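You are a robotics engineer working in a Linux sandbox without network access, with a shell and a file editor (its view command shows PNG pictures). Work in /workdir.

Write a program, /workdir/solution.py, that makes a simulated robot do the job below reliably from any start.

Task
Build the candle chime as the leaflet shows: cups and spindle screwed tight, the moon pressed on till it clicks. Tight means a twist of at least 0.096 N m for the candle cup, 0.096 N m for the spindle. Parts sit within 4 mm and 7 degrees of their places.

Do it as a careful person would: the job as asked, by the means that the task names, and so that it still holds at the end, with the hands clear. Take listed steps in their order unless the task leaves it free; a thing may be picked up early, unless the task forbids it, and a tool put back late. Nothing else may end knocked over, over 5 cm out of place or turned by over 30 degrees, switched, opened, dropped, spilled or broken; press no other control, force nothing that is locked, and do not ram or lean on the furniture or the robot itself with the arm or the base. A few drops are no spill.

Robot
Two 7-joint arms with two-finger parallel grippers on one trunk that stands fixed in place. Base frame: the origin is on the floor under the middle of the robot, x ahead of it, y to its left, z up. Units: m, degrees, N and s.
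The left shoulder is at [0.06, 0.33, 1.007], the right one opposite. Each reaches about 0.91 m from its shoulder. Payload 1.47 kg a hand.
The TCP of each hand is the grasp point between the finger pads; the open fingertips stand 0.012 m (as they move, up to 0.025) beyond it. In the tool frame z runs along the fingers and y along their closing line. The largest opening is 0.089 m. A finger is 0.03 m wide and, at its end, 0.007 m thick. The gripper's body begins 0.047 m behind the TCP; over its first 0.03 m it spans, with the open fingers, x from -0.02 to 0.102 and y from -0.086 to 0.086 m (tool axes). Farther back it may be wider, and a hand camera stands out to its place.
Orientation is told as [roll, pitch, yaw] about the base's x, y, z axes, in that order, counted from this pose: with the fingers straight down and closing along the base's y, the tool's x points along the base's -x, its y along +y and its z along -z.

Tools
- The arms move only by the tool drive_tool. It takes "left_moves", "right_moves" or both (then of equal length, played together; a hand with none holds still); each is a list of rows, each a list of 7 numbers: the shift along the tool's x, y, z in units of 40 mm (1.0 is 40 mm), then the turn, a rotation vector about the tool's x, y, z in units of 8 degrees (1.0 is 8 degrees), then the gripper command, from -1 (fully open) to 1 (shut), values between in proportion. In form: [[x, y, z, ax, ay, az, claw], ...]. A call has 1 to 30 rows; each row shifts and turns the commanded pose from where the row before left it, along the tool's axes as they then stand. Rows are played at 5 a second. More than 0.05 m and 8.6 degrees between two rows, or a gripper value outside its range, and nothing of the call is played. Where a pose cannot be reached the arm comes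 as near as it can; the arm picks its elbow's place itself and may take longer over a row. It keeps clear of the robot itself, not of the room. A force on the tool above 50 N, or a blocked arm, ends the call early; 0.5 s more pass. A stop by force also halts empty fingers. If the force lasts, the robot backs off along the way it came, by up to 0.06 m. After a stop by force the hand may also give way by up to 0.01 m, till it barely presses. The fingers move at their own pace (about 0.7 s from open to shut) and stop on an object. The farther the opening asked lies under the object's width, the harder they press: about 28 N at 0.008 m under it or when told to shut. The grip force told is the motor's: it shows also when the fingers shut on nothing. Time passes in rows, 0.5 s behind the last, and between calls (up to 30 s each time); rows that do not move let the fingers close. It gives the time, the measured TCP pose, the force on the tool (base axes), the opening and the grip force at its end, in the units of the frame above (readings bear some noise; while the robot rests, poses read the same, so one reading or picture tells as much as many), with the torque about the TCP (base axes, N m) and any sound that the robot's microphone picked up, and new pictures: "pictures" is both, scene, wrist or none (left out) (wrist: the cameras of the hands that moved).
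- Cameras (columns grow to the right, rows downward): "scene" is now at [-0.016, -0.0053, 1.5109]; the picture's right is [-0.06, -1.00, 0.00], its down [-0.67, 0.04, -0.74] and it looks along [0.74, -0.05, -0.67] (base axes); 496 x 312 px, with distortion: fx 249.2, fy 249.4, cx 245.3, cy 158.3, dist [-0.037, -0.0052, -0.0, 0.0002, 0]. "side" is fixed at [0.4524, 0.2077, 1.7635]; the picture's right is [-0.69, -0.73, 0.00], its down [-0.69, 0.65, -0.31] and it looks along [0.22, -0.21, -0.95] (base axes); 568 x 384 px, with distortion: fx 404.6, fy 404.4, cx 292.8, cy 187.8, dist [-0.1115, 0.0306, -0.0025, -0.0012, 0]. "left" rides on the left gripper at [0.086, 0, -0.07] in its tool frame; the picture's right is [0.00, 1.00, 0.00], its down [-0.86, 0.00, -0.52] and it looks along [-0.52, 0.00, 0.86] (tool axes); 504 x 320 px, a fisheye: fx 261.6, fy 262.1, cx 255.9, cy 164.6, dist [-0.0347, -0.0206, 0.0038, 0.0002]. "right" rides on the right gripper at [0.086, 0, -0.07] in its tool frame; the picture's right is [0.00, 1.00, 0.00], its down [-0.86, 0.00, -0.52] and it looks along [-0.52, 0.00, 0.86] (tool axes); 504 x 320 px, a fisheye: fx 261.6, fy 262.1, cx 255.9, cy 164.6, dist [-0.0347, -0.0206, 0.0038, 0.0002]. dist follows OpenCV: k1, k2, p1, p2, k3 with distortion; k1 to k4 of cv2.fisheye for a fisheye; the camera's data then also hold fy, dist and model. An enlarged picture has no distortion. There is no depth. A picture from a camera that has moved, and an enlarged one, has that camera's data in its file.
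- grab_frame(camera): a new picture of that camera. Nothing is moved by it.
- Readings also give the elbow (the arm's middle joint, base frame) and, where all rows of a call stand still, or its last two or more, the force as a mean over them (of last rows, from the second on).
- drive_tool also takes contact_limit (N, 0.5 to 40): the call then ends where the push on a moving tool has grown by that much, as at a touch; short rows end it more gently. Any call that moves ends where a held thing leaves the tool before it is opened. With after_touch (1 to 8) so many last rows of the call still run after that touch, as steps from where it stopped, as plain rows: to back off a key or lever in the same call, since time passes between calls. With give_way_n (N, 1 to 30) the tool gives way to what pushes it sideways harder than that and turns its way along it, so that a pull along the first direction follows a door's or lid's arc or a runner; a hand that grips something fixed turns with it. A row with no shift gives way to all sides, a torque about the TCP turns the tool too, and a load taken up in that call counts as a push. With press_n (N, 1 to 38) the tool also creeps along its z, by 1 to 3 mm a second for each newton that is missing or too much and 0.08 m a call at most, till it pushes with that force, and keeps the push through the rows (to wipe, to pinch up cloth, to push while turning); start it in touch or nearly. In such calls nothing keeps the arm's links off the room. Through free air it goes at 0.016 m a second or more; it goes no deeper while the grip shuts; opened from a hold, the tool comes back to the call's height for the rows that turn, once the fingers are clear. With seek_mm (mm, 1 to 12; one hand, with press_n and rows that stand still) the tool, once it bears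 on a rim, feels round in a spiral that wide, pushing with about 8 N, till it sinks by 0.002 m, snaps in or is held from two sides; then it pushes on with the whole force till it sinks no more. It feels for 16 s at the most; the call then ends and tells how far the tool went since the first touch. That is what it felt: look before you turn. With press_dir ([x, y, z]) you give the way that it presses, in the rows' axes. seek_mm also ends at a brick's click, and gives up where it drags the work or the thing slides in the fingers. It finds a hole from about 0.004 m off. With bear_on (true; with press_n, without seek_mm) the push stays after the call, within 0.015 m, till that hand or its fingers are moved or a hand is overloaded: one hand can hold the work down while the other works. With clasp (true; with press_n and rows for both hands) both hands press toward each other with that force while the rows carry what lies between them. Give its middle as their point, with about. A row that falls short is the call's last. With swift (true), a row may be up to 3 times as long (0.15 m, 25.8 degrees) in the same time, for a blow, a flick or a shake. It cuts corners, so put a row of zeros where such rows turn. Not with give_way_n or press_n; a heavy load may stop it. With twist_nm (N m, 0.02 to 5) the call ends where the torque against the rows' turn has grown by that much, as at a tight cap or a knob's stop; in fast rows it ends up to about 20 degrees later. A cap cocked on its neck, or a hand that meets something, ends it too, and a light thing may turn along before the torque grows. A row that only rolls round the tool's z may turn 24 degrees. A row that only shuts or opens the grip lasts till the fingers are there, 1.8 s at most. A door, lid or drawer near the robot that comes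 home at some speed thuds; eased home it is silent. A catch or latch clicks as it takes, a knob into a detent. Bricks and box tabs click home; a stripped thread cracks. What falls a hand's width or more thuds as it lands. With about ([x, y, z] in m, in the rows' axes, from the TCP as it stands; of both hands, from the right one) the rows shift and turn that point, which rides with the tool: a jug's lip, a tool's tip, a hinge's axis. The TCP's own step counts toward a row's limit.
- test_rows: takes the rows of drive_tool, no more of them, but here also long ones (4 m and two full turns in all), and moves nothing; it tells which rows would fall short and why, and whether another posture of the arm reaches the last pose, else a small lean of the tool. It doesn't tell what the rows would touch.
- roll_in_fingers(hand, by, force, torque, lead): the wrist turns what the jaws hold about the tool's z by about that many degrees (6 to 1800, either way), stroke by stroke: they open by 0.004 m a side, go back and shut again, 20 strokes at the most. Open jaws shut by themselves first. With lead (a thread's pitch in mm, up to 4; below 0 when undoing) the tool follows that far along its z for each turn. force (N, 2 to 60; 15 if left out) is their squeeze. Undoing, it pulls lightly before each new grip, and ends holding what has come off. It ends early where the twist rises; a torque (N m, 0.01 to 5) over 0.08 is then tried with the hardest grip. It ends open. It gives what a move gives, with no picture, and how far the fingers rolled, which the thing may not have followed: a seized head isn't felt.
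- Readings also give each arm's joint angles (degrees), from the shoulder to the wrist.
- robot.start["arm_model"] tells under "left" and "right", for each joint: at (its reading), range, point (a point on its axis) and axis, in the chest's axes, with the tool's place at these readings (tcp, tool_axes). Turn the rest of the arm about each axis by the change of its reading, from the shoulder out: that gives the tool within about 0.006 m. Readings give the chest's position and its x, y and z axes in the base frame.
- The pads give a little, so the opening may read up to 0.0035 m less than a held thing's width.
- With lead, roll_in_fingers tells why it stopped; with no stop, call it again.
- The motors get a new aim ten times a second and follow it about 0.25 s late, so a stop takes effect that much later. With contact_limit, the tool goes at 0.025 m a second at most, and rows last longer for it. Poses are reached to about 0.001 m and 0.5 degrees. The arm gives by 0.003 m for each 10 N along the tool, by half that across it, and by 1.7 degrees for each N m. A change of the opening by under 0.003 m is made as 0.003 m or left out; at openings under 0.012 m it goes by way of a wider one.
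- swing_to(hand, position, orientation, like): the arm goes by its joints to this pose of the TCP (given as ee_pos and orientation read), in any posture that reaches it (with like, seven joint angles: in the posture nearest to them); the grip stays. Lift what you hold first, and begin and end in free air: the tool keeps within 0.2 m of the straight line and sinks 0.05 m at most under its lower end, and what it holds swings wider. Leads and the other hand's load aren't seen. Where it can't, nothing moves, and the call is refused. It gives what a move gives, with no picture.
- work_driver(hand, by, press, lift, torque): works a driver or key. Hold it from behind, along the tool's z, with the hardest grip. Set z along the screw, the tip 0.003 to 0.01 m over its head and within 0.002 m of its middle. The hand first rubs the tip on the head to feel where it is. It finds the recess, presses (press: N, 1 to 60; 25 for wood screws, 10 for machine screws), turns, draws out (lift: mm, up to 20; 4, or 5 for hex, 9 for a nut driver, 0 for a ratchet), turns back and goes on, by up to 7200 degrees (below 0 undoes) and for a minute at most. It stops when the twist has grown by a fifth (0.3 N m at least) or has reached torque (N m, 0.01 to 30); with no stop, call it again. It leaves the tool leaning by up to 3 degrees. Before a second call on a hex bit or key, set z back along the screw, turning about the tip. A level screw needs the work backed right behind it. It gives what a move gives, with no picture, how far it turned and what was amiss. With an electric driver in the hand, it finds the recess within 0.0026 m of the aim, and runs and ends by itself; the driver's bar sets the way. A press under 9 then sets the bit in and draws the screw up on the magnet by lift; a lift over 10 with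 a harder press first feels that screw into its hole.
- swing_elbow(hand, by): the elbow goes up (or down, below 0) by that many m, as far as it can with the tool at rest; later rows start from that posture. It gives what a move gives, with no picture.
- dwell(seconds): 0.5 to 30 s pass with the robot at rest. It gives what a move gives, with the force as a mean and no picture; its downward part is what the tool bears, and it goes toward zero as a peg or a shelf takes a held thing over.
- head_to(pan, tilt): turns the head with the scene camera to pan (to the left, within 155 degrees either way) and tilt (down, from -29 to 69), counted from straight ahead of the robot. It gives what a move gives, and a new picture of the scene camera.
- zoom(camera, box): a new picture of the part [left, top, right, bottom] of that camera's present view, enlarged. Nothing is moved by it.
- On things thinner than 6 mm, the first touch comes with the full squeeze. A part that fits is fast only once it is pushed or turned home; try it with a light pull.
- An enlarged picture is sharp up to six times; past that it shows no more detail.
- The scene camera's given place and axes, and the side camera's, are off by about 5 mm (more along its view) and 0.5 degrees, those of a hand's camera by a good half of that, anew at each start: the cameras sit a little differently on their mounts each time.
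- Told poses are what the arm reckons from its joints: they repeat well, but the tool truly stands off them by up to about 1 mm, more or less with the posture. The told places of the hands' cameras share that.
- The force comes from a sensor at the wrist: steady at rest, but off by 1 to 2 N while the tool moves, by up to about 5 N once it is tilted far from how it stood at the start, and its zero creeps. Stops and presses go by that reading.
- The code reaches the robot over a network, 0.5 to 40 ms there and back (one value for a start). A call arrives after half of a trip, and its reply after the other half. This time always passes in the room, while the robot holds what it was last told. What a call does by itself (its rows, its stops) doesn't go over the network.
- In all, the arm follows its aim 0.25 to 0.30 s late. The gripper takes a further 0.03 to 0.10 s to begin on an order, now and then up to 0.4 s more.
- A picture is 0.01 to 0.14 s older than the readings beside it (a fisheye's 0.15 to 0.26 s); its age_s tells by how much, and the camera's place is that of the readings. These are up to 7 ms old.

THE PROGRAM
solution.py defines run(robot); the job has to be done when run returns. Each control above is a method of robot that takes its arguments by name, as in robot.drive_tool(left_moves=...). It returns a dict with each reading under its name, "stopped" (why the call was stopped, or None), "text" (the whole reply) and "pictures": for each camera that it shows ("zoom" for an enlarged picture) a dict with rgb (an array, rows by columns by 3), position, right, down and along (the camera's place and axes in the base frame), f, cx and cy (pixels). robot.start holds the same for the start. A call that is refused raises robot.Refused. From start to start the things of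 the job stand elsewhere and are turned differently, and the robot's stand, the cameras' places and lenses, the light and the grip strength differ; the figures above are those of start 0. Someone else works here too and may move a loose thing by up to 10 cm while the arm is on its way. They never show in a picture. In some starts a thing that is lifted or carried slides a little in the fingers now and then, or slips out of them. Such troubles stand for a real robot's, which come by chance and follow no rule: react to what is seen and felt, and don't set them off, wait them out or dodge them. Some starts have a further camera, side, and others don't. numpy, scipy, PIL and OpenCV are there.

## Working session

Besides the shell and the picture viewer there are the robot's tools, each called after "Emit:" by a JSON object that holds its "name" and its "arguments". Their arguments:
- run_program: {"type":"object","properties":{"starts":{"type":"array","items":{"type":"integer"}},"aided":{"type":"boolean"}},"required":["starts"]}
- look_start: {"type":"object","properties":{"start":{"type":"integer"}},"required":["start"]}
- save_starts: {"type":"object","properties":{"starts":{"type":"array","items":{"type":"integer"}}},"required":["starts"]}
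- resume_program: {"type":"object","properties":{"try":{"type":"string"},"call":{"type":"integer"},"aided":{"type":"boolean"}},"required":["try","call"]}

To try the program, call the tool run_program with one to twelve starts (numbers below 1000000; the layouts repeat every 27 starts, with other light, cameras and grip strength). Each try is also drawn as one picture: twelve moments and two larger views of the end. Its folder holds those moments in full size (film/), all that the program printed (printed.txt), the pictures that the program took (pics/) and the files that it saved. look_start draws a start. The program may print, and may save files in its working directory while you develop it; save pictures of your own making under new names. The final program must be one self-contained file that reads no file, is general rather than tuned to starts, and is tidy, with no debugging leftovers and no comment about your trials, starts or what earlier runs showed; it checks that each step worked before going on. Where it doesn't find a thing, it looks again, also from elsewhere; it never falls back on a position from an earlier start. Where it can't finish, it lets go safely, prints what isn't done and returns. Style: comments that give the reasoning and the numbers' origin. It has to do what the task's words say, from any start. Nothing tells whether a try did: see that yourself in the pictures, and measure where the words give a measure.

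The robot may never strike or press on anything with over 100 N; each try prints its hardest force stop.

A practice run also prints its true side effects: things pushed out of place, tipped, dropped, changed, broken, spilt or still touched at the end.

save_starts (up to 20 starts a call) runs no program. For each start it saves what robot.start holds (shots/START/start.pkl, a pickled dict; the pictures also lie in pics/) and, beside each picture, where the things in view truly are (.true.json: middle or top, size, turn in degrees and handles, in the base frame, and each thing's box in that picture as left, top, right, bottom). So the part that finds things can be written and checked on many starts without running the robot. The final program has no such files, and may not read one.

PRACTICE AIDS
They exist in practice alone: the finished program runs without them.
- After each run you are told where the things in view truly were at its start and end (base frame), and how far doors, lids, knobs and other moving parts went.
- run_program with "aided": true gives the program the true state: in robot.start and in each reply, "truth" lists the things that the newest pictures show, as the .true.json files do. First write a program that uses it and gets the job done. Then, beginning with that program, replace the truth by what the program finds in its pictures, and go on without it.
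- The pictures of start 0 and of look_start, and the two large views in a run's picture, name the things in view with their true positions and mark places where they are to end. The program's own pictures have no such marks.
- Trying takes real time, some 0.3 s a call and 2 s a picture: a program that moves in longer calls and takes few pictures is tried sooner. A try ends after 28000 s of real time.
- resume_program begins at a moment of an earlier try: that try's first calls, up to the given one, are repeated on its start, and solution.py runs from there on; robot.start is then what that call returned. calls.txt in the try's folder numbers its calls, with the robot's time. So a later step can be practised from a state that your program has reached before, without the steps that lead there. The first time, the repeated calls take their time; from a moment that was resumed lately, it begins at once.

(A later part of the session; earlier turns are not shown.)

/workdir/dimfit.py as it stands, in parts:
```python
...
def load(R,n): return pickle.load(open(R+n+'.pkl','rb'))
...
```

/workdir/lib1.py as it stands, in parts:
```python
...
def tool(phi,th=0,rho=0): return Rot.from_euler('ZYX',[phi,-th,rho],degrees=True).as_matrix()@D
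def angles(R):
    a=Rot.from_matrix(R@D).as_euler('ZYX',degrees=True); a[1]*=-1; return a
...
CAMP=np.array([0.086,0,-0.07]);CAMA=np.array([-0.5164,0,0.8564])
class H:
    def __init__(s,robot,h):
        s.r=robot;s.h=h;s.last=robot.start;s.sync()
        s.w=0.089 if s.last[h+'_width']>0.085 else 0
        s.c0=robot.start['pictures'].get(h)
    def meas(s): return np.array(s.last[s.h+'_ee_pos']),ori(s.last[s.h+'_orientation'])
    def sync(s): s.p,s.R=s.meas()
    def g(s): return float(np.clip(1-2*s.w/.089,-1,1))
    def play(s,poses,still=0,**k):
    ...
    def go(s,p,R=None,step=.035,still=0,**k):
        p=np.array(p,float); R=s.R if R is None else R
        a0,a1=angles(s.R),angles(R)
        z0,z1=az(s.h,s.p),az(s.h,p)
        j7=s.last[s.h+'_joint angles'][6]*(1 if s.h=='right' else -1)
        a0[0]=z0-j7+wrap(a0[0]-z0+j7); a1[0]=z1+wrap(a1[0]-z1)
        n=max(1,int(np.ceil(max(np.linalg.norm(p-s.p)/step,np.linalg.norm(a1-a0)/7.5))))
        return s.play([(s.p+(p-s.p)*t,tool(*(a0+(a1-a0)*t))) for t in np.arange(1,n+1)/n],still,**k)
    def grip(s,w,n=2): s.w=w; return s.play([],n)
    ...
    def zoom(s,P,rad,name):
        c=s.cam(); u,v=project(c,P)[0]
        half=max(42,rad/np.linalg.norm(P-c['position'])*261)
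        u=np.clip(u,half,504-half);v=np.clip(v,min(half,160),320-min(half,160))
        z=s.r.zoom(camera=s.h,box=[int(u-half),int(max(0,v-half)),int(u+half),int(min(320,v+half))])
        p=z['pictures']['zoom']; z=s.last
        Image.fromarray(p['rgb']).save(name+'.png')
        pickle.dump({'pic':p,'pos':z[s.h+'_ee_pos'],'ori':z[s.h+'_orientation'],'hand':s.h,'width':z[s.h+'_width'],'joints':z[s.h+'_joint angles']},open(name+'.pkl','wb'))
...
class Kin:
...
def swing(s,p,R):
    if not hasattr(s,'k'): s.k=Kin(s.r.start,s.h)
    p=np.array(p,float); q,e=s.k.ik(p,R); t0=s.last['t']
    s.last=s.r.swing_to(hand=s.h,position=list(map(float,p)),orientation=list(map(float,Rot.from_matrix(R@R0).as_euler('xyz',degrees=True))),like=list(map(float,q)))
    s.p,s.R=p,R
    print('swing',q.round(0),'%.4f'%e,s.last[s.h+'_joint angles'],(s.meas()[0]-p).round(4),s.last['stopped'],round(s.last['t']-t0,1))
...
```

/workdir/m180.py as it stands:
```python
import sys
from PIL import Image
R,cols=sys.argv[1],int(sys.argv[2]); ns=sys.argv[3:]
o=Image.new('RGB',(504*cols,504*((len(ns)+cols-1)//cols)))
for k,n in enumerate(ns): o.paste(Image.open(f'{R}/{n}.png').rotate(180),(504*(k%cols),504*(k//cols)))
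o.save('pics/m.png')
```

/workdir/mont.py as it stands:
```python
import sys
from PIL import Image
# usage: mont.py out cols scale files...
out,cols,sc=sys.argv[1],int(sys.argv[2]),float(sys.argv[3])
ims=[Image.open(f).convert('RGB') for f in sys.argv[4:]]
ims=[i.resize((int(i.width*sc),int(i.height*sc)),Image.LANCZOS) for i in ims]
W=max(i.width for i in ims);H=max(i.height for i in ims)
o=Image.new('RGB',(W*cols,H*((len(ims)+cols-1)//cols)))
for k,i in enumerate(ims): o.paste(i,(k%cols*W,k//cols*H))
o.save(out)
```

Emit:
{"name": "run_program", "arguments": {"starts": [0], "aided": true}}

```text
start 0: the program ran to its end; ended at 154 s after 34 calls; force stops 0; side effects: none; picture: runs/010_start0/film.png
truly, at the start (base frame, m): chime candle middle [0.587, 0.29, 0.798], turned -90.0 degrees; chime candle middle [0.637, 0.29, 0.798], turned -90.0 degrees; chime candle middle [0.687, 0.29, 0.798], turned -90.0 degrees; chime candle middle [0.737, 0.29, 0.798], turned -90.0 degrees; chime column middle [0.667, 0.22, 0.819], turned -90.0 degrees; bell bar middle [0.837, -0.04, 0.776], turned -90.0 degrees; dome bell middle [0.742, 0.109, 0.757], turned -17.0 degrees; dome bell middle [0.513, -0.139, 0.748], turned 46.0 degrees; star carrier middle [0.782, -0.255, 0.769], turned -90.0 degrees; star striker middle [0.582, -0.375, 0.8], turned -105.0 degrees; star striker middle [0.642, -0.375, 0.8], turned -85.0 degrees; star striker middle [0.702, -0.375, 0.8], turned -65.0 degrees; vane wheel middle [0.792, 0.2, 0.771], turned -90.0 degrees; candle cup middle [0.6, 0.361, 0.755], turned 58.0 degrees; candle cup middle [0.526, 0.143, 0.755], turned -19.0 degrees; candle cup middle [0.748, -0.374, 0.764], turned 23.0 degrees
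truly, at the end (base frame, m): chime candle middle [0.587, 0.29, 0.798], turned -90.0 degrees; chime candle middle [0.637, 0.29, 0.798], turned -90.0 degrees; chime candle middle [0.687, 0.29, 0.798], turned -90.0 degrees; chime candle middle [0.737, 0.29, 0.798], turned -90.0 degrees; chime column middle [0.667, 0.22, 0.819], turned -90.0 degrees; bell bar middle [0.837, -0.04, 0.776], turned -90.0 degrees; dome bell middle [0.742, 0.109, 0.757], turned -17.0 degrees; dome bell middle [0.513, -0.139, 0.748], turned 46.0 degrees; star carrier middle [0.781, -0.255, 0.769], turned -90.0 degrees; star striker middle [0.582, -0.375, 0.8], turned -105.0 degrees; star striker middle [0.642, -0.375, 0.8], turned -85.0 degrees; vane wheel middle [0.792, 0.2, 0.771], turned -90.0 degrees; candle cup middle [0.6, 0.361, 0.755], turned 58.0 degrees; candle cup middle [0.649, 0.003, 0.773], turned -45.0 degrees; candle cup middle [0.748, -0.374, 0.764], turned 23.0 degrees; candle cup middle [0.624, -0.188, 0.764], turned 165.0 degrees
6, 0.1, 0.6]
right_mean force: [-0.56, 0.26, 0.6]
right_torque: [-0.09, -0.02, -0.05]
right_width: 0.0887
right_gripper_force: 0.0
right_joint angles: [7.9, 27.2, 6.8, 114.7, 79.3, 36.
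roll t 131.9 p [0.6508, 0.0042, 0.8001] a [-146.9    0.4   -0.1] F [-0.1, -0.1, 0.7] T [0.03, 0.0, 0.01] w 0.0311 0.0 the twist at the wrist rose to the torque asked for 
t: 131.9
left_ee_pos: [0.6508, 0.0042, 0.8001]
left_orientation: [0.1, 0.4, 33.1]
left_force: [-0.1, -0.1, 0.7]
left_mean force: [0.03, -0.16, 0.46]
left_torque: [0.03, 0.0, 0.01]
left_width: 0.0311
left_gripper_force: 0.0
left_joint angles: [14.1, 54.6, 24.4, 66.6, -21.8, 63.4, -107.9]
left_elbow: [0.3131, 0.244, 1.1381]
right_ee_pos: [0.6123, -0.0972, 0.8273]
right_orientation: [-0.1, -48.0, 70.3]
right_force: [-0.7, 0.4, 0.6]
right_mean force: [-0.63, 0.25, 0.68]
right_torque: [-0.11, -0.03, -0.09]
right_width: 0.0887
right_gripper_force: 0.0
right_joint angles: [7.9, 27.2, 6.8, 114.7, 79.3
roll t 142.9 p [0.6508, 0.0041, 0.8001] a [-150.3    0.4    0. ] F [0.0, -0.2, 0.5] T [0.04, 0.01, 0.0] w 0.0311 0.1 the twist at the wrist rose to the torque asked for 
t: 142.9
left_ee_pos: [0.6508, 0.0041, 0.8001]
left_orientation: [0.0, 0.4, 29.7]
left_force: [0.0, -0.2, 0.5]
left_mean force: [-0.04, -0.29, 0.57]
left_torque: [0.04, 0.01, 0.0]
left_width: 0.0311
left_gripper_force: 0.1
left_joint angles: [13.7, 54.7, 25.0, 66.7, -22.3, 63.3, -111.0]
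left_elbow: [0.314, 0.2449, 1.1378]
right_ee_pos: [0.6122, -0.0972, 0.8273]
right_orientation: [-0.1, -48.0, 70.3]
right_force: [-0.4, 0.3, 0.8]
right_mean force: [-0.51, 0.22, 0.71]
right_torque: [-0.14, 0.01, -0.05]
right_width: 0.0887
right_gripper_force: 0.1
right_joint angles: [7.9, 27.2, 6.8, 114.7, 79.3,
roll t 153.9 p [0.651, 0.0041, 0.8002] a [-152.     0.4    0.1] F [-0.2, -0.1, 0.2] T [0.01, -0.03, 0.0] w 0.0311 0.1 the twist at the wrist rose to the torque asked for 
t: 153.9
left_ee_pos: [0.651, 0.0041, 0.8002]
left_orientation: [-0.1, 0.4, 28.0]
left_force: [-0.2, -0.1, 0.2]
left_mean force: [-0.23, -0.29, 0.31]
left_torque: [0.01, -0.03, 0.0]
left_width: 0.0311
left_gripper_force: 0.1
left_joint angles: [13.6, 54.7, 25.3, 66.7, -22.6, 63.3, -112.6]
left_elbow: [0.3139, 0.246, 1.137]
right_ee_pos: [0.6123, -0.0972, 0.8273]
right_orientation: [-0.1, -48.0, 70.3]
right_force: [-0.5, 0.1, 0.7]
right_mean force: [-0.58, 0.18, 0.75]
right_torque: [-0.1, 0.0, -0.05]
right_width: 0.0887
right_gripper_force: 0.0
right_joint angles: [7.9, 27.2, 6.8, 114.7, 79.3,
```

```bash
cd /workdir; grep -v -E '^(left_|right_|t:|chest|head)' runs/010_start0/printed.txt | cut -c1-260; python m180.py runs/010_start0 4 inhand under obs1 own1 obs2 obs3 obs4 obs5
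```

```text
swing [ -3. -17.  -0. 121.   0.  76.  -3.] 0.0000 [-1.4, -17.3, -1.4, 120.9, -0.2, 76.4, -2.7] [-0.0005  0.0005  0.0002] None 3.6
swing [ 22.  10.  -0. 116.  -0.  54.  22.] 0.0000 [22.5, 10.3, -0.5, 115.7, -0.1, 54.0, 22.1] [ 0.0003 -0.0002 -0.0002] None 7.8
down t 11.3 p [0.5259, 0.1432, 0.7805] a [0.1 0.1 0.2] F [-0.1, 0.1, 0.3] T [-0.01, -0.02, 0.0] w 0.04 0.0  
grip t 13.2 p [0.5259, 0.1431, 0.7806] a [0.1 0.1 0.2] F [0.1, 0.1, 0.2] T [-0.01, 0.03, 0.0] w 0.0209 28.0  
up t 15.3 p [0.5258, 0.143, 0.9498] a [0.1 0.1 0.2] F [-0.2, 0.1, -0.5] T [0.0, -0.03, 0.0] w 0.0209 27.7  
swing [   3.   -4.   -1.  135.   90.   75. -129.] 0.0000 [5.3, -4.3, -3.8, 134.7, 89.7, 74.7, -129.6] [0.0002 0.0004 0.0005] None 4.2
swing [ 21. -10.  -3. 129.  74.  54.  74.] 0.0000 [19.0, -10.2, -1.1, 128.6, 74.2, 53.8, 73.9] [ 0.0002 -0.0002 -0.0003] None 18.2
swing [ -3. -17.  -0. 121.   0.  76.  -3.] 0.0000 [-2.7, -17.1, -0.2, 120.7, 0.0, 76.4, -2.8] [0.0004 0.     0.0003] None 2.5
swing [29. 46. -0. 61. -0. 73. -1.] 0.0000 [29.5, 46.0, -0.8, 61.0, 0.5, 72.9, -1.1] [0.0003 0.0003 0.    ] None 9.8
swing [ 10.   9.   3. 113.  60.  46.  83.] 0.0000 [4.5, 9.5, 8.4, 112.7, 59.0, 45.4, 83.4] [ 0.     -0.0002 -0.0007] None 6.1
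hover t 36.1 p [0.649, 0.0032, 0.8092] a [-30.    0.1   0.1] F [0.0, -0.1, -0.6] T [0.03, 0.0, 0.0] w 0.0209 27.7  
touch t 39.1 p [0.6487, 0.003, 0.8004] a [-30.    0.1   0.1] F [-0.9, 0.3, 0.3] T [0.04, -0.01, -0.01] w 0.0209 28.2 stopped in row 11 (left hand): the force on the tool changed by as much as was asked; the commanded pose now lies on the row's line, as far alo
rest t 40.4 p [0.6487, 0.003, 0.8004] a [-30.    0.1   0.1] F [-0.9, 0.3, 0.2] T [0.04, 0.01, 0.0] w 0.0209 27.2  
roll t 67.4 p [0.6488, 0.0029, 0.8] a [-29.8  -0.3  -0.1] F [-0.1, 0.1, 0.3] T [-0.01, -0.02, -0.01] w 0.032 0.0  
roll t 94.8 p [0.6495, 0.0031, 0.8] a [-29.9  -0.3  -0. ] F [-0.1, 0.0, 0.2] T [0.0, 0.0, 0.0] w 0.032 0.1  
roll t 120.8 p [0.6507, 0.0041, 0.8] a [-145.     0.4   -0.3] F [0.0, -0.2, 0.3] T [0.04, 0.0, 0.0] w 0.0324 0.1 the twist at the wrist rose to the torque asked for 
roll t 131.9 p [0.6508, 0.0042, 0.8001] a [-146.9    0.4   -0.1] F [-0.1, -0.1, 0.7] T [0.03, 0.0, 0.01] w 0.0311 0.0 the twist at the wrist rose to the torque asked for 
roll t 142.9 p [0.6508, 0.0041, 0.8001] a [-150.3    0.4    0. ] F [0.0, -0.2, 0.5] T [0.04, 0.01, 0.0] w 0.0311 0.1 the twist at the wrist rose to the torque asked for 
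roll t 153.9 p [0.651, 0.0041, 0.8002] a [-152.     0.4    0.1] F [-0.2, -0.1, 0.2] T [0.01, -0.03, 0.0] w 0.0311 0.1 the twist at the wrist rose to the torque asked for 
```

View /workdir/pics/m.png

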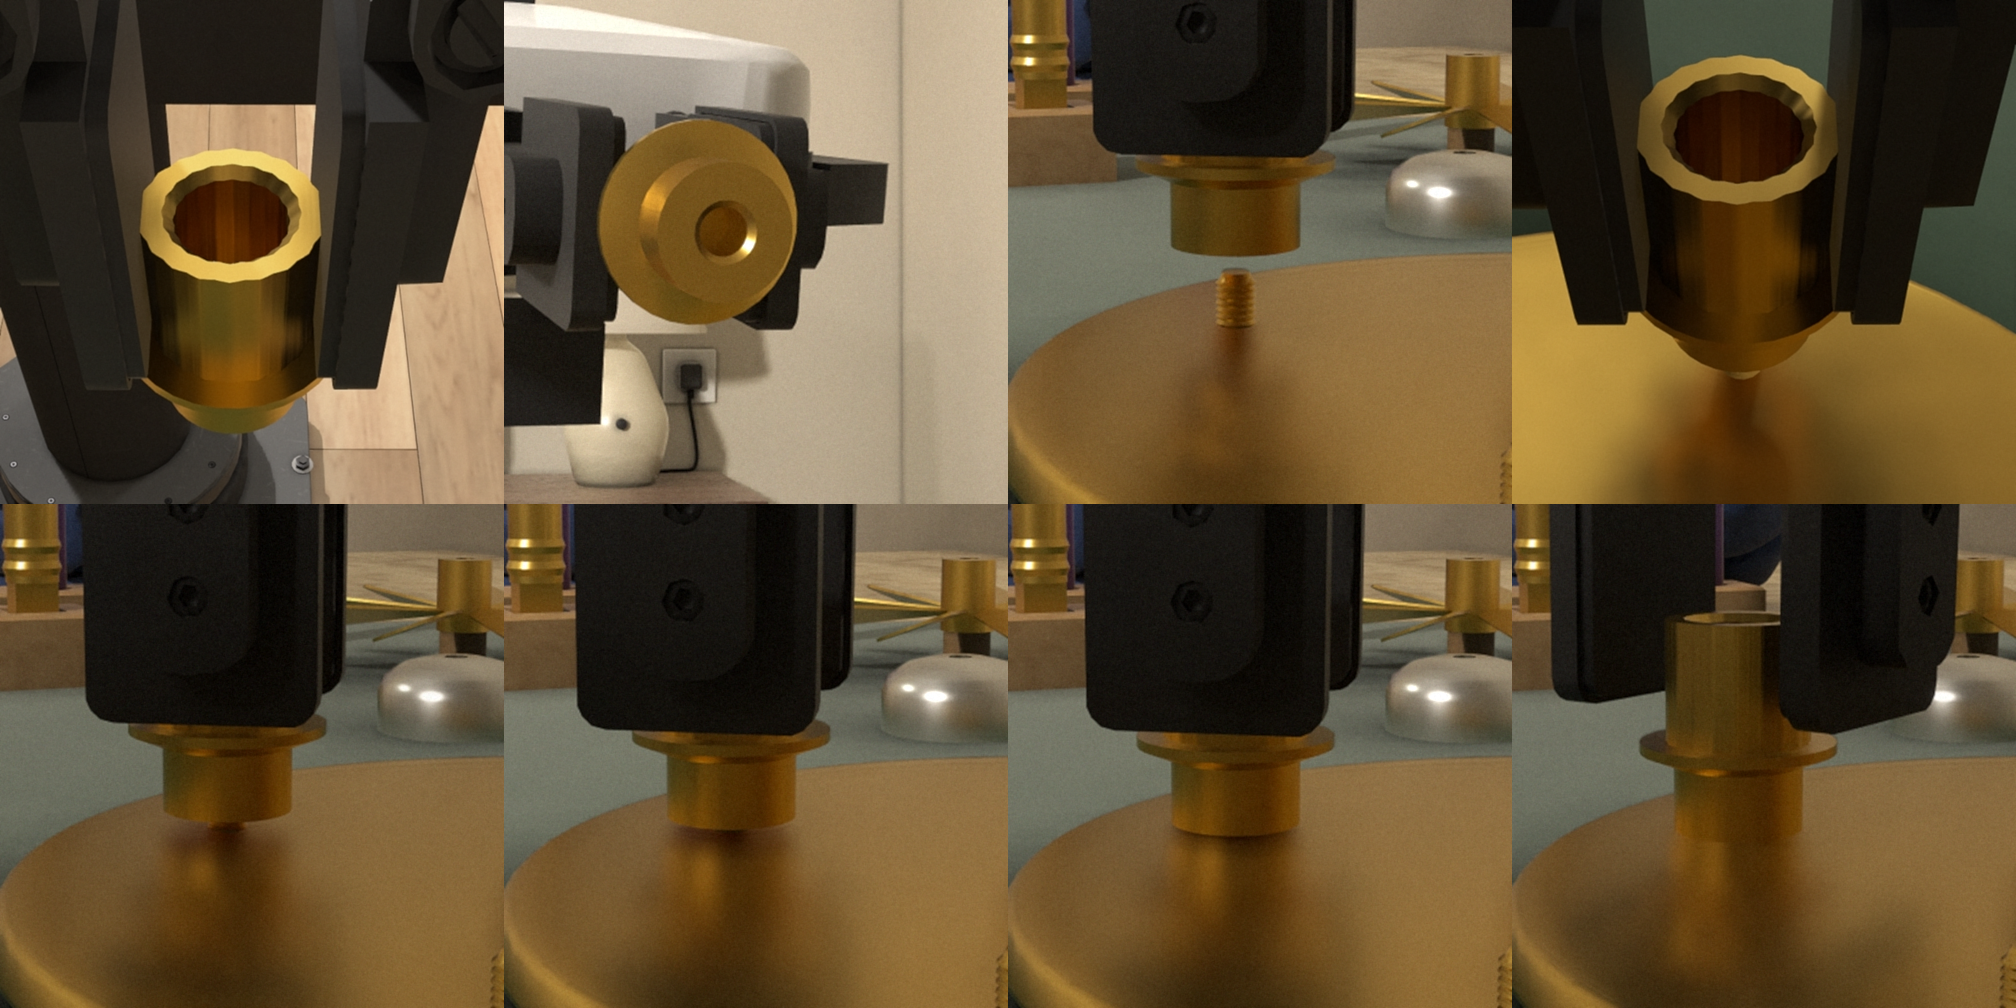

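```bash
cd /workdir && tail -5 runs/010_start0/calls.txt | cut -c1-200; cat >> lib1.py <<'EOF'
def tip(w): return .012+np.sqrt(.055**2-(w/2-.0088)**2)-.042
T0=time.time()
def say(s,tag=''):
    l=s.last;h=s.h
    extra=[x for x in l['text'].split('\n') if not x.startswith(('left_','right_','t:','chest','head','stopped','truth'))]
    print(tag,'t',l['t'],'r%.0f'%(time.time()-T0),'p',l[h+'_ee_pos'],'a',angles(s.meas()[1]).round(1),'F',l.get(h+'_mean force',l[h+'_force']),'T',l[h+'_torque'],'w',l[h+'_width'],l[h+'_gripper_force'],(l['stopped'] or '')[:70],' '.join(extra)[:150])
H.say=say
def turn(s,C,deg,step=8,dz=0,**k):
    n=int(np.ceil(abs(deg)/step)); C=np.array(C); p,R=s.p,s.R; out=[]
    for i in range(1,n+1):
        Q=Rot.from_euler('z',deg*i/n,degrees=True).as_matrix(); out.append((C+Q@(p-C)+[0,0,dz*i/n],Q@R))
    return s.play(out,**k)
H.turn=turn
EOF
cat > ex.py <<'EOF'
def run(robot):
    L,R=H(robot,'left'),H(robot,'right')
    L.w=.031
    L.go([.649,.003,.801],tool(-20)); L.grip(0,4); L.say('grip')
    for tq in (.1,.1,.15,.2,.3,.5):
        L.turn(L.p,-30,step=2,twist_nm=tq); L.say('twist %.2f'%tq)
        L.play([],3); L.say('  rest')
        L.grip(.031,1); L.go([.649,.003,.801],tool(-20)); L.grip(0,2); L.say('  regrip')
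    R.zoom(np.array([.649,.003,.77]),.03,'obs')
    for k in range(10): L.go(L.p+[.001,0,0],still=2); L.say('push')
    L.go(L.p-[.01,0,0],still=2)
    R.zoom(np.array([.649,.003,.77]),.03,'obs2')
    L.grip(.04); L.go(L.p+[0,0,.1])
EOF
cat lib1.py ex.py > solution.py
```

```text
30 131.9 s zoom
31 142.9 s roll_in_fingers
32 143.0 s zoom
33 153.9 s roll_in_fingers
34 154.0 s zoom
```

Emit:
{"name": "resume_program", "arguments": {"try": "010_start0", "call": 27, "aided": true}}

```text
start 0: the program crashed; ended at 173 s after 32 calls; force stops 0; side effects: chime cup1 is still touched; picture: runs/011_start0/film.png
truly, at the start (base frame, m): chime candle middle [0.587, 0.29, 0.798], turned -90.0 degrees; chime candle middle [0.637, 0.29, 0.798], turned -90.0 degrees; chime candle middle [0.687, 0.29, 0.798], turned -90.0 degrees; chime candle middle [0.737, 0.29, 0.798], turned -90.0 degrees; chime column middle [0.667, 0.22, 0.819], turned -90.0 degrees; bell bar middle [0.837, -0.04, 0.776], turned -90.0 degrees; dome bell middle [0.742, 0.109, 0.757], turned -17.0 degrees; dome bell middle [0.513, -0.139, 0.748], turned 46.0 degrees; star carrier middle [0.782, -0.255, 0.769], turned -90.0 degrees; star striker middle [0.582, -0.375, 0.8], turned -105.0 degrees; star striker middle [0.642, -0.375, 0.8], turned -85.0 degrees; star striker middle [0.702, -0.375, 0.8], turned -65.0 degrees; vane wheel middle [0.792, 0.2, 0.771], turned -90.0 degrees; candle cup middle [0.6, 0.361, 0.755], turned 58.0 degrees; candle cup middle [0.526, 0.143, 0.755], turned -19.0 degrees; candle cup middle [0.748, -0.374, 0.764], turned 23.0 degrees
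truly, at the end (base frame, m): chime candle middle [0.587, 0.29, 0.798], turned -90.0 degrees; chime candle middle [0.637, 0.29, 0.798], turned -90.0 degrees; chime candle middle [0.687, 0.29, 0.798], turned -90.0 degrees; chime candle middle [0.737, 0.29, 0.798], turned -90.0 degrees; chime column middle [0.667, 0.22, 0.819], turned -90.0 degrees; bell bar middle [0.837, -0.04, 0.776], turned -90.0 degrees; dome bell middle [0.742, 0.109, 0.757], turned -17.0 degrees; dome bell middle [0.513, -0.139, 0.748], turned 46.0 degrees; star carrier middle [0.781, -0.255, 0.769], turned -90.0 degrees; star striker middle [0.582, -0.375, 0.8], turned -105.0 degrees; star striker middle [0.642, -0.375, 0.8], turned -85.0 degrees; vane wheel middle [0.792, 0.2, 0.771], turned -90.0 degrees; candle cup middle [0.6, 0.361, 0.755], turned 58.0 degrees; candle cup middle [0.649, 0.003, 0.773], turned -49.0 degrees; candle cup middle [0.748, -0.374, 0.764], turned 22.0 degrees; candle cup middle [0.624, -0.188, 0.764], turned 165.0 degrees
146.3 r220 p [0.649, 0.0031, 0.8011] a [-19.8  -0.   -0.1] F [0.11, 0.03, 0.48] T [0.02, 0.03, 0.0] w 0.0209 27.5  left joints allow a turn about the tool's z of: [200.0, -180.0]
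twist 0.20 t 151.1 r232 p [0.6492, 0.0032, 0.8011] a [-49.4   0.1  -0. ] F [-0.2, -0.3, 0.4] T [0.05, 0.0, 0.17] w 0.02 28.1  left joints allow a turn about the tool's z of: [170.0, -210.0]
  rest t 152.2 r234 p [0.6492, 0.0032, 0.8011] a [-49.5   0.2   0. ] F [-0.12, -0.22, 0.3] T [0.04, 0.02, 0.13] w 0.02 28.0  left joints allow a turn about the tool's z of: [170.0, -210.0]
  regrip t 155.9 r239 p [0.6487, 0.0033, 0.8008] a [-19.7   0.1  -0.2] F [0.06, 0.14, 0.39] T [0.05, 0.01, 0.02] w 0.0203 27.6  left joints allow a turn about the tool's z of: [200.0, -180.0]
twist 0.30 t 159.8 r248 p [0.6487, 0.0035, 0.8008] a [-49.2   0.1   0. ] F [-0.1, -0.4, 0.3] T [0.05, 0.0, 0.18] w 0.02 28.0  left joints allow a turn about the tool's z of: [170.0, -210.0]
  rest t 161.0 r250 p [0.6488, 0.0035, 0.8008] a [-49.4   0.1  -0. ] F [0.04, -0.48, 0.57] T [0.06, 0.0, 0.12] w 0.02 27.8  left joints allow a turn about the tool's z of: [170.0, -210.0]
  regrip t 164.5 r254 p [0.6485, 0.0033, 0.8012] a [-19.7   0.1  -0.1] F [0.15, 0.18, 0.59] T [0.01, 0.01, 0.02] w 0.0203 27.5  left joints allow a turn about the tool's z of: [200.0, -180.0]
twist 0.50 t 168.4 r262 p [0.6488, 0.0034, 0.8011] a [-49.5   0.1   0.1] F [0.1, -0.1, 0.5] T [0.01, 0.01, 0.18] w 0.02 27.9  left joints allow a turn about the tool's z of: [170.0, -210.0]
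  rest t 169.6 r264 p [0.6488, 0.0034, 0.8011] a [-49.6   0.1   0.1] F [0.13, -0.05, 0.38] T [0.01, 0.01, 0.15] w 0.02 28.6  left joints allow a turn about the tool's z of: [170.0, -210.0]
  regrip t 173.3 r270 p [0.6486, 0.0032, 0.8011] a [-19.8   0.1  -0.1] F [-0.29, -0.35, 0.55] T [0.05, -0.06, 0.02] w 0.0203 28.2  left joints allow a turn about the tool's z of: [200.0, -180.0]
Traceback (most recent call last):
  File "solution.py", line 133, in run
    R.zoom(np.array([.649,.003,.77]),.03,'obs')
    ~~~~~~^^^^^^^^^^^^^^^^^^^^^^^^^^^^^^^^^^^^^
  File "solution.py", line 65, in zoom
    c=s.cam(); u,v=project(c,P)[0]
  File "solution.py", line 62, in cam
    p,R=s.meas(); c=dict(s.c0)
                    ~~~~^^^^^^
TypeError: 'NoneType' object is not iterable
```

```bash
cd /workdir && ls -l --time-style=full-iso runs/005_start*/printed.txt runs/005_start*/solution.py runs/005_start*/tray.png | awk '{print $7,$9}'; python - <<'EOF'
import re
s=open('lib1.py').read()
s=s.replace("s.c0=robot.start['pictures'].get(h)","s.c0=S0['pictures'][h]")
s=s.replace("Kin(s.r.start,s.h)","Kin(S0,s.h)")
s=s.replace("class H:","S0=pickle.load(open('/workdir/shots/0/start.pkl','rb'))\nclass H:")
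s=s.replace("'head','stopped','truth'))]","'head','stopped','truth','left joints','right joints'))]")
open('lib1.py','w').write(s)
EOF
cat > ex.py <<'EOF'
def run(robot):
    L,R=H(robot,'left'),H(robot,'right'); print(list(robot.start))
    L.w=.031
    L.go([.649,.003,.801],tool(-20)); L.grip(0,2); L.say('grip')
    for k in range(16):
        L.turn(L.p,-3,step=3); L.say('tw')
    L.grip(.031,1); L.grip(0,2)
    for k in range(6): L.go(L.p+[0,0,.002]); L.say('pull')
    L.grip(.031,1); L.go([.649,.003,.801],tool(0));L.grip(0,2)
    R.zoom(np.array([.649,.003,.77]),.03,'obs')
    for k in range(5): L.go(L.p+[0,-.0015,0]); L.say('push')
    L.grip(.04); L.go(L.p+[0,0,.1])
    R.zoom(np.array([.649,.003,.77]),.03,'obs2')
EOF
cat lib1.py ex.py > solution.py
```

```text
04:25:14.777549553 runs/005_start10/printed.txt
04:25:10.573214410 runs/005_start10/solution.py
04:25:14.773549552 runs/005_start10/tray.png
04:25:31.897550275 runs/005_start11/printed.txt
04:25:28.005103929 runs/005_start11/solution.py
04:25:31.897550275 runs/005_start11/tray.png
04:25:11.233549403 runs/005_start12/printed.txt
04:25:06.730685552 runs/005_start12/solution.py
04:25:11.233549403 runs/005_start12/tray.png
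04:25:11.041549395 runs/005_start13/printed.txt
04:25:05.998398888 runs/005_start13/solution.py
04:25:11.041549395 runs/005_start13/tray.png
04:25:33.513550343 runs/005_start7/printed.txt
04:25:29.717872144 runs/005_start7/solution.py
04:25:33.513550343 runs/005_start7/tray.png
04:25:10.881549388 runs/005_start8/printed.txt
04:25:05.791600610 runs/005_start8/solution.py
04:25:10.877549388 runs/005_start8/tray.png
04:25:30.153550201 runs/005_start9/printed.txt
04:25:25.058499971 runs/005_start9/solution.py
04:25:30.153550201 runs/005_start9/tray.png
```

Emit:
{"name": "resume_program", "arguments": {"try": "010_start0", "call": 27, "aided": true}}

```text
start 0: the program ran to its end; ended at 156 s after 38 calls; force stops 0; side effects: none; picture: runs/012_start0/film.png
truly, at the start (base frame, m): chime candle middle [0.587, 0.29, 0.798], turned -90.0 degrees; chime candle middle [0.637, 0.29, 0.798], turned -90.0 degrees; chime candle middle [0.687, 0.29, 0.798], turned -90.0 degrees; chime candle middle [0.737, 0.29, 0.798], turned -90.0 degrees; chime column middle [0.667, 0.22, 0.819], turned -90.0 degrees; bell bar middle [0.837, -0.04, 0.776], turned -90.0 degrees; dome bell middle [0.742, 0.109, 0.757], turned -17.0 degrees; dome bell middle [0.513, -0.139, 0.748], turned 46.0 degrees; star carrier middle [0.782, -0.255, 0.769], turned -90.0 degrees; star striker middle [0.582, -0.375, 0.8], turned -105.0 degrees; star striker middle [0.642, -0.375, 0.8], turned -85.0 degrees; star striker middle [0.702, -0.375, 0.8], turned -65.0 degrees; vane wheel middle [0.792, 0.2, 0.771], turned -90.0 degrees; candle cup middle [0.6, 0.361, 0.755], turned 58.0 degrees; candle cup middle [0.526, 0.143, 0.755], turned -19.0 degrees; candle cup middle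 [0.748, -0.374, 0.764], turned 23.0 degrees
truly, at the end (base frame, m): chime candle middle [0.587, 0.29, 0.798], turned -90.0 degrees; chime candle middle [0.637, 0.29, 0.798], turned -90.0 degrees; chime candle middle [0.687, 0.29, 0.798], turned -90.0 degrees; chime candle middle [0.737, 0.29, 0.798], turned -90.0 degrees; chime column middle [0.667, 0.22, 0.819], turned -90.0 degrees; bell bar middle [0.837, -0.04, 0.776], turned -90.0 degrees; dome bell middle [0.742, 0.109, 0.757], turned -17.0 degrees; dome bell middle [0.513, -0.139, 0.748], turned 46.0 degrees; star carrier middle [0.781, -0.255, 0.769], turned -90.0 degrees; star striker middle [0.642, -0.375, 0.8], turned -85.0 degrees; vane wheel middle [0.792, 0.2, 0.771], turned -90.0 degrees; candle cup middle [0.6, 0.361, 0.755], turned 58.0 degrees; candle cup middle [0.648, 0.0, 0.773], turned -48.0 degrees; candle cup middle [0.748, -0.374, 0.764], turned 22.0 degrees; candle cup middle [0.624, -0.188, 0.764], turned 165.0 degrees; spindle middle [0.652, -0.3, 0.81], turned -90.0 degrees
4] a [-46.8  -0.    0.1] F [0.0, -0.2, 0.6] T [0.02, 0.0, 0.12] w 0.02 28.1  
tw t 133.1 r67 p [0.6491, 0.0034, 0.8014] a [-49.8  -0.    0.1] F [0.2, -0.4, 0.8] T [0.04, 0.04, 0.18] w 0.02 27.9  
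tw t 133.8 r69 p [0.6492, 0.0034, 0.8014] a [-52.7  -0.    0.1] F [0.0, -0.3, 0.4] T [0.01, 0.03, 0.3] w 0.0203 27.9  
tw t 134.5 r71 p [0.6492, 0.0034, 0.8014] a [-55.6   0.    0.1] F [0.2, 0.1, 0.7] T [0.0, 0.02, 0.25] w 0.0203 27.8  
tw t 135.2 r73 p [0.6492, 0.0033, 0.8014] a [-58.7  -0.    0.1] F [0.1, -0.2, 0.8] T [0.04, -0.01, 0.17] w 0.0209 27.8  
tw t 136.0 r75 p [0.6492, 0.0034, 0.8014] a [-62.    0.    0.1] F [-0.4, -0.4, 0.2] T [0.02, 0.0, 0.16] w 0.0209 27.7  
tw t 136.7 r76 p [0.6492, 0.0034, 0.8014] a [-65.   -0.    0.1] F [-0.5, -0.1, 0.7] T [0.01, -0.05, 0.15] w 0.0209 27.5  
tw t 137.4 r78 p [0.6493, 0.0035, 0.8014] a [-67.8  -0.    0.1] F [0.3, 0.0, 0.3] T [0.03, 0.02, 0.11] w 0.0209 28.0  
pull t 140.2 r83 p [0.6492, 0.0031, 0.8015] a [-68.4  -0.    0.1] F [1.6, -0.8, -3.4] T [0.0, -0.07, 0.0] w 0.0209 27.4  
OFF left [0.649 0.003 0.805] [0.6492 0.0031 0.8015] None
pull t 140.9 r85 p [0.6492, 0.0031, 0.8015] a [-68.3  -0.    0.1] F [2.5, -1.5, -6.9] T [-0.03, -0.11, 0.01] w 0.0209 27.6  
pull t 141.6 r87 p [0.6483, 0.003, 0.8015] a [-68.3  -0.1   0. ] F [2.5, -1.9, -8.9] T [-0.01, -0.03, 0.04] w 0.0209 28.3  
pull t 142.3 r89 p [0.6482, 0.0033, 0.8043] a [-68.4  -0.2  -0.1] F [0.6, -1.2, -9.7] T [0.04, 0.04, -0.02] w 0.0209 28.1  
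pull t 143.1 r91 p [0.6488, 0.0031, 0.8077] a [-68.5  -0.    0. ] F [0.7, -1.1, -9.9] T [0.01, 0.07, -0.06] w 0.0209 28.0  
pull t 143.8 r92 p [0.6491, 0.0024, 0.8095] a [-68.4  -0.    0. ] F [1.2, -2.1, -10.5] T [0.04, 0.06, -0.02] w 0.0209 28.3  
OFF left [0.649 0.003 0.801] [0.6489 0.0024 0.8057] None
push t 150.0 r102 p [0.6492, 0.0038, 0.8057] a [ 0.1 -0.3  0.2] F [-1.3, 4.0, 1.0] T [0.1, 0.0, 0.0] w 0.0209 27.9  
OFF left [ 0.6489 -0.0006  0.8057] [0.6492 0.0036 0.8057] None
push t 150.7 r104 p [0.6492, 0.0036, 0.8057] a [ 0.1 -0.3  0.2] F [-2.4, 6.6, 1.8] T [0.08, 0.03, -0.03] w 0.0209 28.3  
push t 151.4 r106 p [0.6492, 0.0028, 0.8057] a [ 0.2 -0.4  0.3] F [-2.3, 6.7, 1.6] T [0.15, 0.03, 0.0] w 0.0209 28.3  
push t 152.1 r107 p [0.6493, 0.0011, 0.8056] a [ 0.3 -0.4  0.4] F [-2.4, 6.9, 2.1] T [0.19, 0.03, 0.04] w 0.0209 28.2  
push t 152.9 r109 p [0.6495, -0.0008, 0.8056] a [ 0.3 -0.3  0.4] F [-0.9, 6.2, 1.6] T [0.17, 0.06, 0.01] w 0.0209 28.7  
OFF left [ 0.6492 -0.0009  0.9057] [ 0.6483 -0.0045  0.9063] None
```

```bash
cd /workdir; head -12 runs/012_start0/printed.txt | cut -c1-400; cat runs/012_start0/pics/*.true.json 2>/dev/null | head -c 600; ls runs/012_start0/pics runs/012_start0/film; nproc
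```

```text
['stopped', 'text', 't', 'left_ee_pos', 'left_orientation', 'left_force', 'left_mean force', 'left_torque', 'left_width', 'left_gripper_force', 'left_joint angles', 'left_elbow', 'right_ee_pos', 'right_orientation', 'right_force', 'right_mean force', 'right_torque', 'right_width', 'right_gripper_force', 'right_joint angles', 'right_elbow', 'chest position', 'chest axes', 'head pan, tilt', 'fingers
grip t 125.9 r48 p [0.6488, 0.0032, 0.8014] a [-20.   -0.2   0.3] F [0.02, 0.02, 0.63] T [0.09, -0.03, 0.01] w 0.0209 27.9  
tw t 126.6 r49 p [0.6488, 0.0033, 0.8014] a [-22.9  -0.2   0.3] F [0.2, 0.3, 0.1] T [0.01, 0.02, 0.1] w 0.0209 27.5  
tw t 127.3 r51 p [0.6488, 0.0033, 0.8014] a [-26.1  -0.2   0.2] F [0.2, -0.3, 0.4] T [0.07, 0.01, 0.07] w 0.0209 27.8  
tw t 128.1 r53 p [0.6489, 0.0033, 0.8014] a [-29.   -0.2   0.2] F [0.1, -0.3, 0.2] T [0.07, 0.0, 0.03] w 0.0209 27.7  
tw t 128.8 r55 p [0.6489, 0.0033, 0.8014] a [-32.   -0.1   0.2] F [0.1, -0.2, 0.6] T [0.02, 0.02, 0.01] w 0.0203 27.2  
tw t 129.5 r57 p [0.649, 0.0033, 0.8014] a [-35.2  -0.1   0.2] F [0.1, -0.3, 0.5] T [0.03, 0.0, 0.02] w 0.02 28.6  
tw t 130.2 r59 p [0.649, 0.0033, 0.8014] a [-38.   -0.1   0.1] F [0.4, -0.1, 0.2] T [0.04, 0.03, 0.13] w 0.02 27.6  
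tw t 130.9 r61 p [0.6491, 0.0033, 0.8014] a [-40.9  -0.1   0.1] F [0.1, -0.1, 0.6] T [0.03, -0.01, 0.14] w 0.02 27.9  
tw t 131.7 r63 p [0.6491, 0.0034, 0.8014] a [-43.9  -0.1   0.1] F [-0.2, -0.2, 0.7] T [0.0, -0.01, 0.17] w 0.02 27.7  
tw t 132.4 r65 p [0.6491, 0.0034, 0.8014] a [-46.8  -0.    0.1] F [0.0, -0.2, 0.6] T [0.02, 0.0, 0.12] w 0.02 28.1  
tw t 133.1 r67 p [0.6491, 0.0034, 0.8014] a [-49.8  -0.    0.1] F [0.2, -0.4, 0.8] T [0.04, 0.04, 0.18] w 0.02 27.9  
runs/012_start0/film:
00_95s.png
01_121s.png
02_121s.png
03_127s.png
04_127s.png
05_135s.png
06_135s.png
07_142s.png
08_142s.png
09_150s.png
10_150s.png
11_156s.png

runs/012_start0/pics:
071_zoom.json
071_zoom.png
080_zoom.json
080_zoom.png
2
```

```bash
cd /workdir
python - <<'EOF'
import pickle,numpy as np
np.set_printoptions(precision=4,suppress=True,linewidth=150)
S=pickle.load(open('shots/0/start.pkl','rb'))
print([k for k in S])
for h in('left','right'):
    m=S['arm_model'][h]
    print(h,{k:np.array(v) for k,v in m.items()})
print({k:(v if k!='rgb' else v.shape) for k,v in S['pictures']['left'].items()})
for s in range(14):
    S=pickle.load(open(f'shots/{s}/start.pkl','rb'))
    print(s,S['left_ee_pos'],S['left_orientation'],S['right_ee_pos'],S['right_orientation'],S['head pan, tilt'],S['chest position'],round(S['pictures']['left']['f']),round(S['pictures']['right']['f']),round(S['pictures']['scene']['f']))
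EOF
python mont.py pics/m.png 4 1 runs/004_start[1-6]/tray.png runs/005_start{7,8,9,10,11,13}/tray.png
```

```text
['stopped', 'text', 't', 'left_ee_pos', 'left_orientation', 'left_force', 'left_torque', 'left_width', 'left_gripper_force', 'left_joint angles', 'left_elbow', 'right_ee_pos', 'right_orientation', 'right_force', 'right_torque', 'right_width', 'right_gripper_force', 'right_joint angles', 'right_elbow', 'chest position', 'chest axes', 'head pan, tilt', 'pictures', 'arm_model']
left {'at': array([  35.85,  -26.43,  -16.22,  125.62,   -7.27,   79.91, -157.43]), 'range': array([[-175.,  175.],
       [-116.,  118.],
       [-175.,  175.],
       [  -3.,  181.],
       [-175.,  175.],
       [ -95.,  178.],
       [-175.,  175.]]), 'point': array([[ 0.06  ,  0.33  ,  0.    ],
       [ 0.06  ,  0.33  ,  0.    ],
       [-0.0457,  0.4064,  0.2624],
       [-0.0005,  0.3918,  0.2848],
       [ 0.3271,  0.2666,  0.3009],
       [ 0.3271,  0.2666,  0.3009],
       [ 0.3975,  0.2375,  0.204 ]]), 'axis': array([[ 0.    ,  0.    , -1.    ],
       [ 0.5857,  0.8105,  0.    ],
       [ 0.3608, -0.2607, -0.8955],
       [ 0.3596,  0.9248, -0.1244],
       [-0.9097,  0.3771,  0.1741],
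       [ 0.383 ,  0.9238,  0.0002],
       [-0.0011,  0.0003,  1.    ]]), 'slides': array([False, False, False, False, False, False, False]), 'tcp': array([0.3976, 0.2374, 0.0542]), 'tool_axes': array([[-1.    , -0.0009, -0.0011],
       [-0.0009,  1.    , -0.0003],
       [ 0.0011, -0.0003, -1.    ]])}
right {'at': array([  42.83,   -8.18,  -13.57,  112.83,   -2.  ,   75.15, -150.1 ]), 'range': array([[-175.,  175.],
       [-116.,  118.],
       [-175.,  175.],
       [  -3.,  181.],
       [-175.,  175.],
       [ -95.,  178.],
       [-175.,  175.]]), 'point': array([[ 0.06  , -0.33  ,  0.    ],
       [ 0.06  , -0.33  ,  0.    ],
       [ 0.0294, -0.3584,  0.29  ],
       [ 0.0748, -0.333 ,  0.2973],
       [ 0.3804, -0.1604,  0.2843],
       [ 0.3804, -0.1604,  0.2843],
       [ 0.4462, -0.1226,  0.1873]]), 'axis': array([[ 0.    ,  0.    ,  1.    ],
       [-0.6798,  0.7334,  0.    ],
       [-0.1044, -0.0968,  0.9898],
       [-0.4905,  0.8708,  0.0334],
       [ 0.8379,  0.4818, -0.2565],
       [-0.4986,  0.8668, -0.0004],
       [ 0.    , -0.0004, -1.    ]]), 'slides': array([False, False, False, False, False, False, False]), 'tcp': array([ 0.4463, -0.1226,  0.0375]), 'tool_axes': array([[-1.    , -0.0001,  0.    ],
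       [-0.0001,  1.    , -0.0004],
       [ 0.    , -0.0004, -1.    ]])}
{'position': array([0.3114, 0.2367, 1.1308]), 'right': array([-0.0009,  1.    ,  0.0018]), 'down': array([ 0.8558, -0.0001,  0.5173]), 'along': array([ 0.5173,  0.0021, -0.8558]), 'f': 261.6, 'cx': 255.9, 'cy': 164.6, 'fy': 262.1, 'dist': array([-0.0347, -0.0206,  0.0038,  0.0002]), 'model': 'fisheye', 'age_s': 0.191, 'rgb': (320, 504, 3)}
0 [0.3976, 0.2376, 1.0612] [0.0, -0.1, 0.1] [0.4464, -0.1226, 1.0443] [0.0, 0.0, 0.0] [-3.5, 42.1] [0.0, 0.0002, 1.0072] 262 262 249
1 [0.3263, 0.6291, 1.0705] [0.0, 0.0, 0.0] [0.4461, -0.1227, 1.0547] [0.0, 0.0, 0.0] [-5.6, 47.5] [0.0001, -0.0001, 1.007] 262 262 242
2 [0.3861, 0.255, 1.0949] [0.1, 0.0, 0.0] [0.4512, -0.1026, 1.0349] [0.1, 0.0, 0.0] [-1.4, 48.7] [-0.0001, -0.0, 1.007] 262 262 241
3 [0.3443, 0.6123, 1.0907] [0.0, 0.0, 0.0] [0.4397, -0.1445, 0.9941] [0.1, -0.1, 0.1] [1.8, 48.8] [-0.0001, -0.0, 1.0071] 262 262 256
4 [0.4076, 0.2196, 1.0936] [0.0, 0.0, 0.0] [0.3747, -0.1148, 1.0942] [0.2, 0.1, -0.3] [2.5, 48.7] [-0.0, -0.0002, 1.007] 262 262 240
5 [0.5574, 0.3505, 1.036] [0.0, -0.1, 0.1] [0.4345, -0.1592, 1.0022] [0.0, -0.1, 0.2] [-1.2, 48.4] [0.0001, -0.0, 1.0069] 262 262 239
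6 [0.3432, 0.6138, 1.0947] [0.1, 0.0, 0.1] [0.4336, -0.1616, 1.0199] [-0.1, 0.0, 0.0] [-3.4, 47.9] [-0.0001, -0.0, 1.0072] 262 262 242
7 [0.384, 0.2587, 1.0948] [0.0, 0.1, 0.1] [0.2956, -0.5052, 1.0884] [0.0, 0.0, 0.0] [-1.1, 49.9] [0.0, 0.0001, 1.007] 262 262 224
8 [0.4748, 0.638, 1.029] [0.2, 0.1, 0.0] [0.4092, -0.2855, 1.0951] [0.0, 0.0, 0.0] [-12.7, 48.1] [0.0001, -0.0, 1.0069] 262 262 261
9 [0.4273, 0.1775, 1.0002] [0.0, 0.0, 0.0] [0.4189, -0.1968, 1.0109] [-0.1, 0.1, 0.0] [-8.0, 47.7] [-0.0001, 0.0, 1.0072] 262 262 227
10 [0.4048, 0.2246, 1.0748] [0.1, 0.1, 0.0] [0.3567, -0.5987, 1.0622] [0.0, 0.0, 0.1] [1.0, 49.7] [-0.0, -0.0, 1.007] 262 262 247
11 [0.347, 0.6091, 1.0121] [0.0, 0.0, 0.0] [0.3588, -0.5965, 1.0566] [0.0, 0.0, 0.0] [2.4, 54.2] [0.0001, -0.0001, 1.007] 262 262 233
12 [0.3872, 0.2535, 1.0518] [0.0, 0.0, 0.0] [0.2938, -0.5076, 1.0404] [0.0, 0.0, 0.0] [3.7, 49.2] [0.0001, 0.0, 1.0069] 262 262 229
13 [0.4762, 0.6349, 1.0382] [0.0, 0.0, 0.0] [0.4297, -0.2562, 1.0504] [0.0, 0.1, 0.0] [-13.0, 39.2] [0.0, 0.0, 1.007] 262 262 242
```

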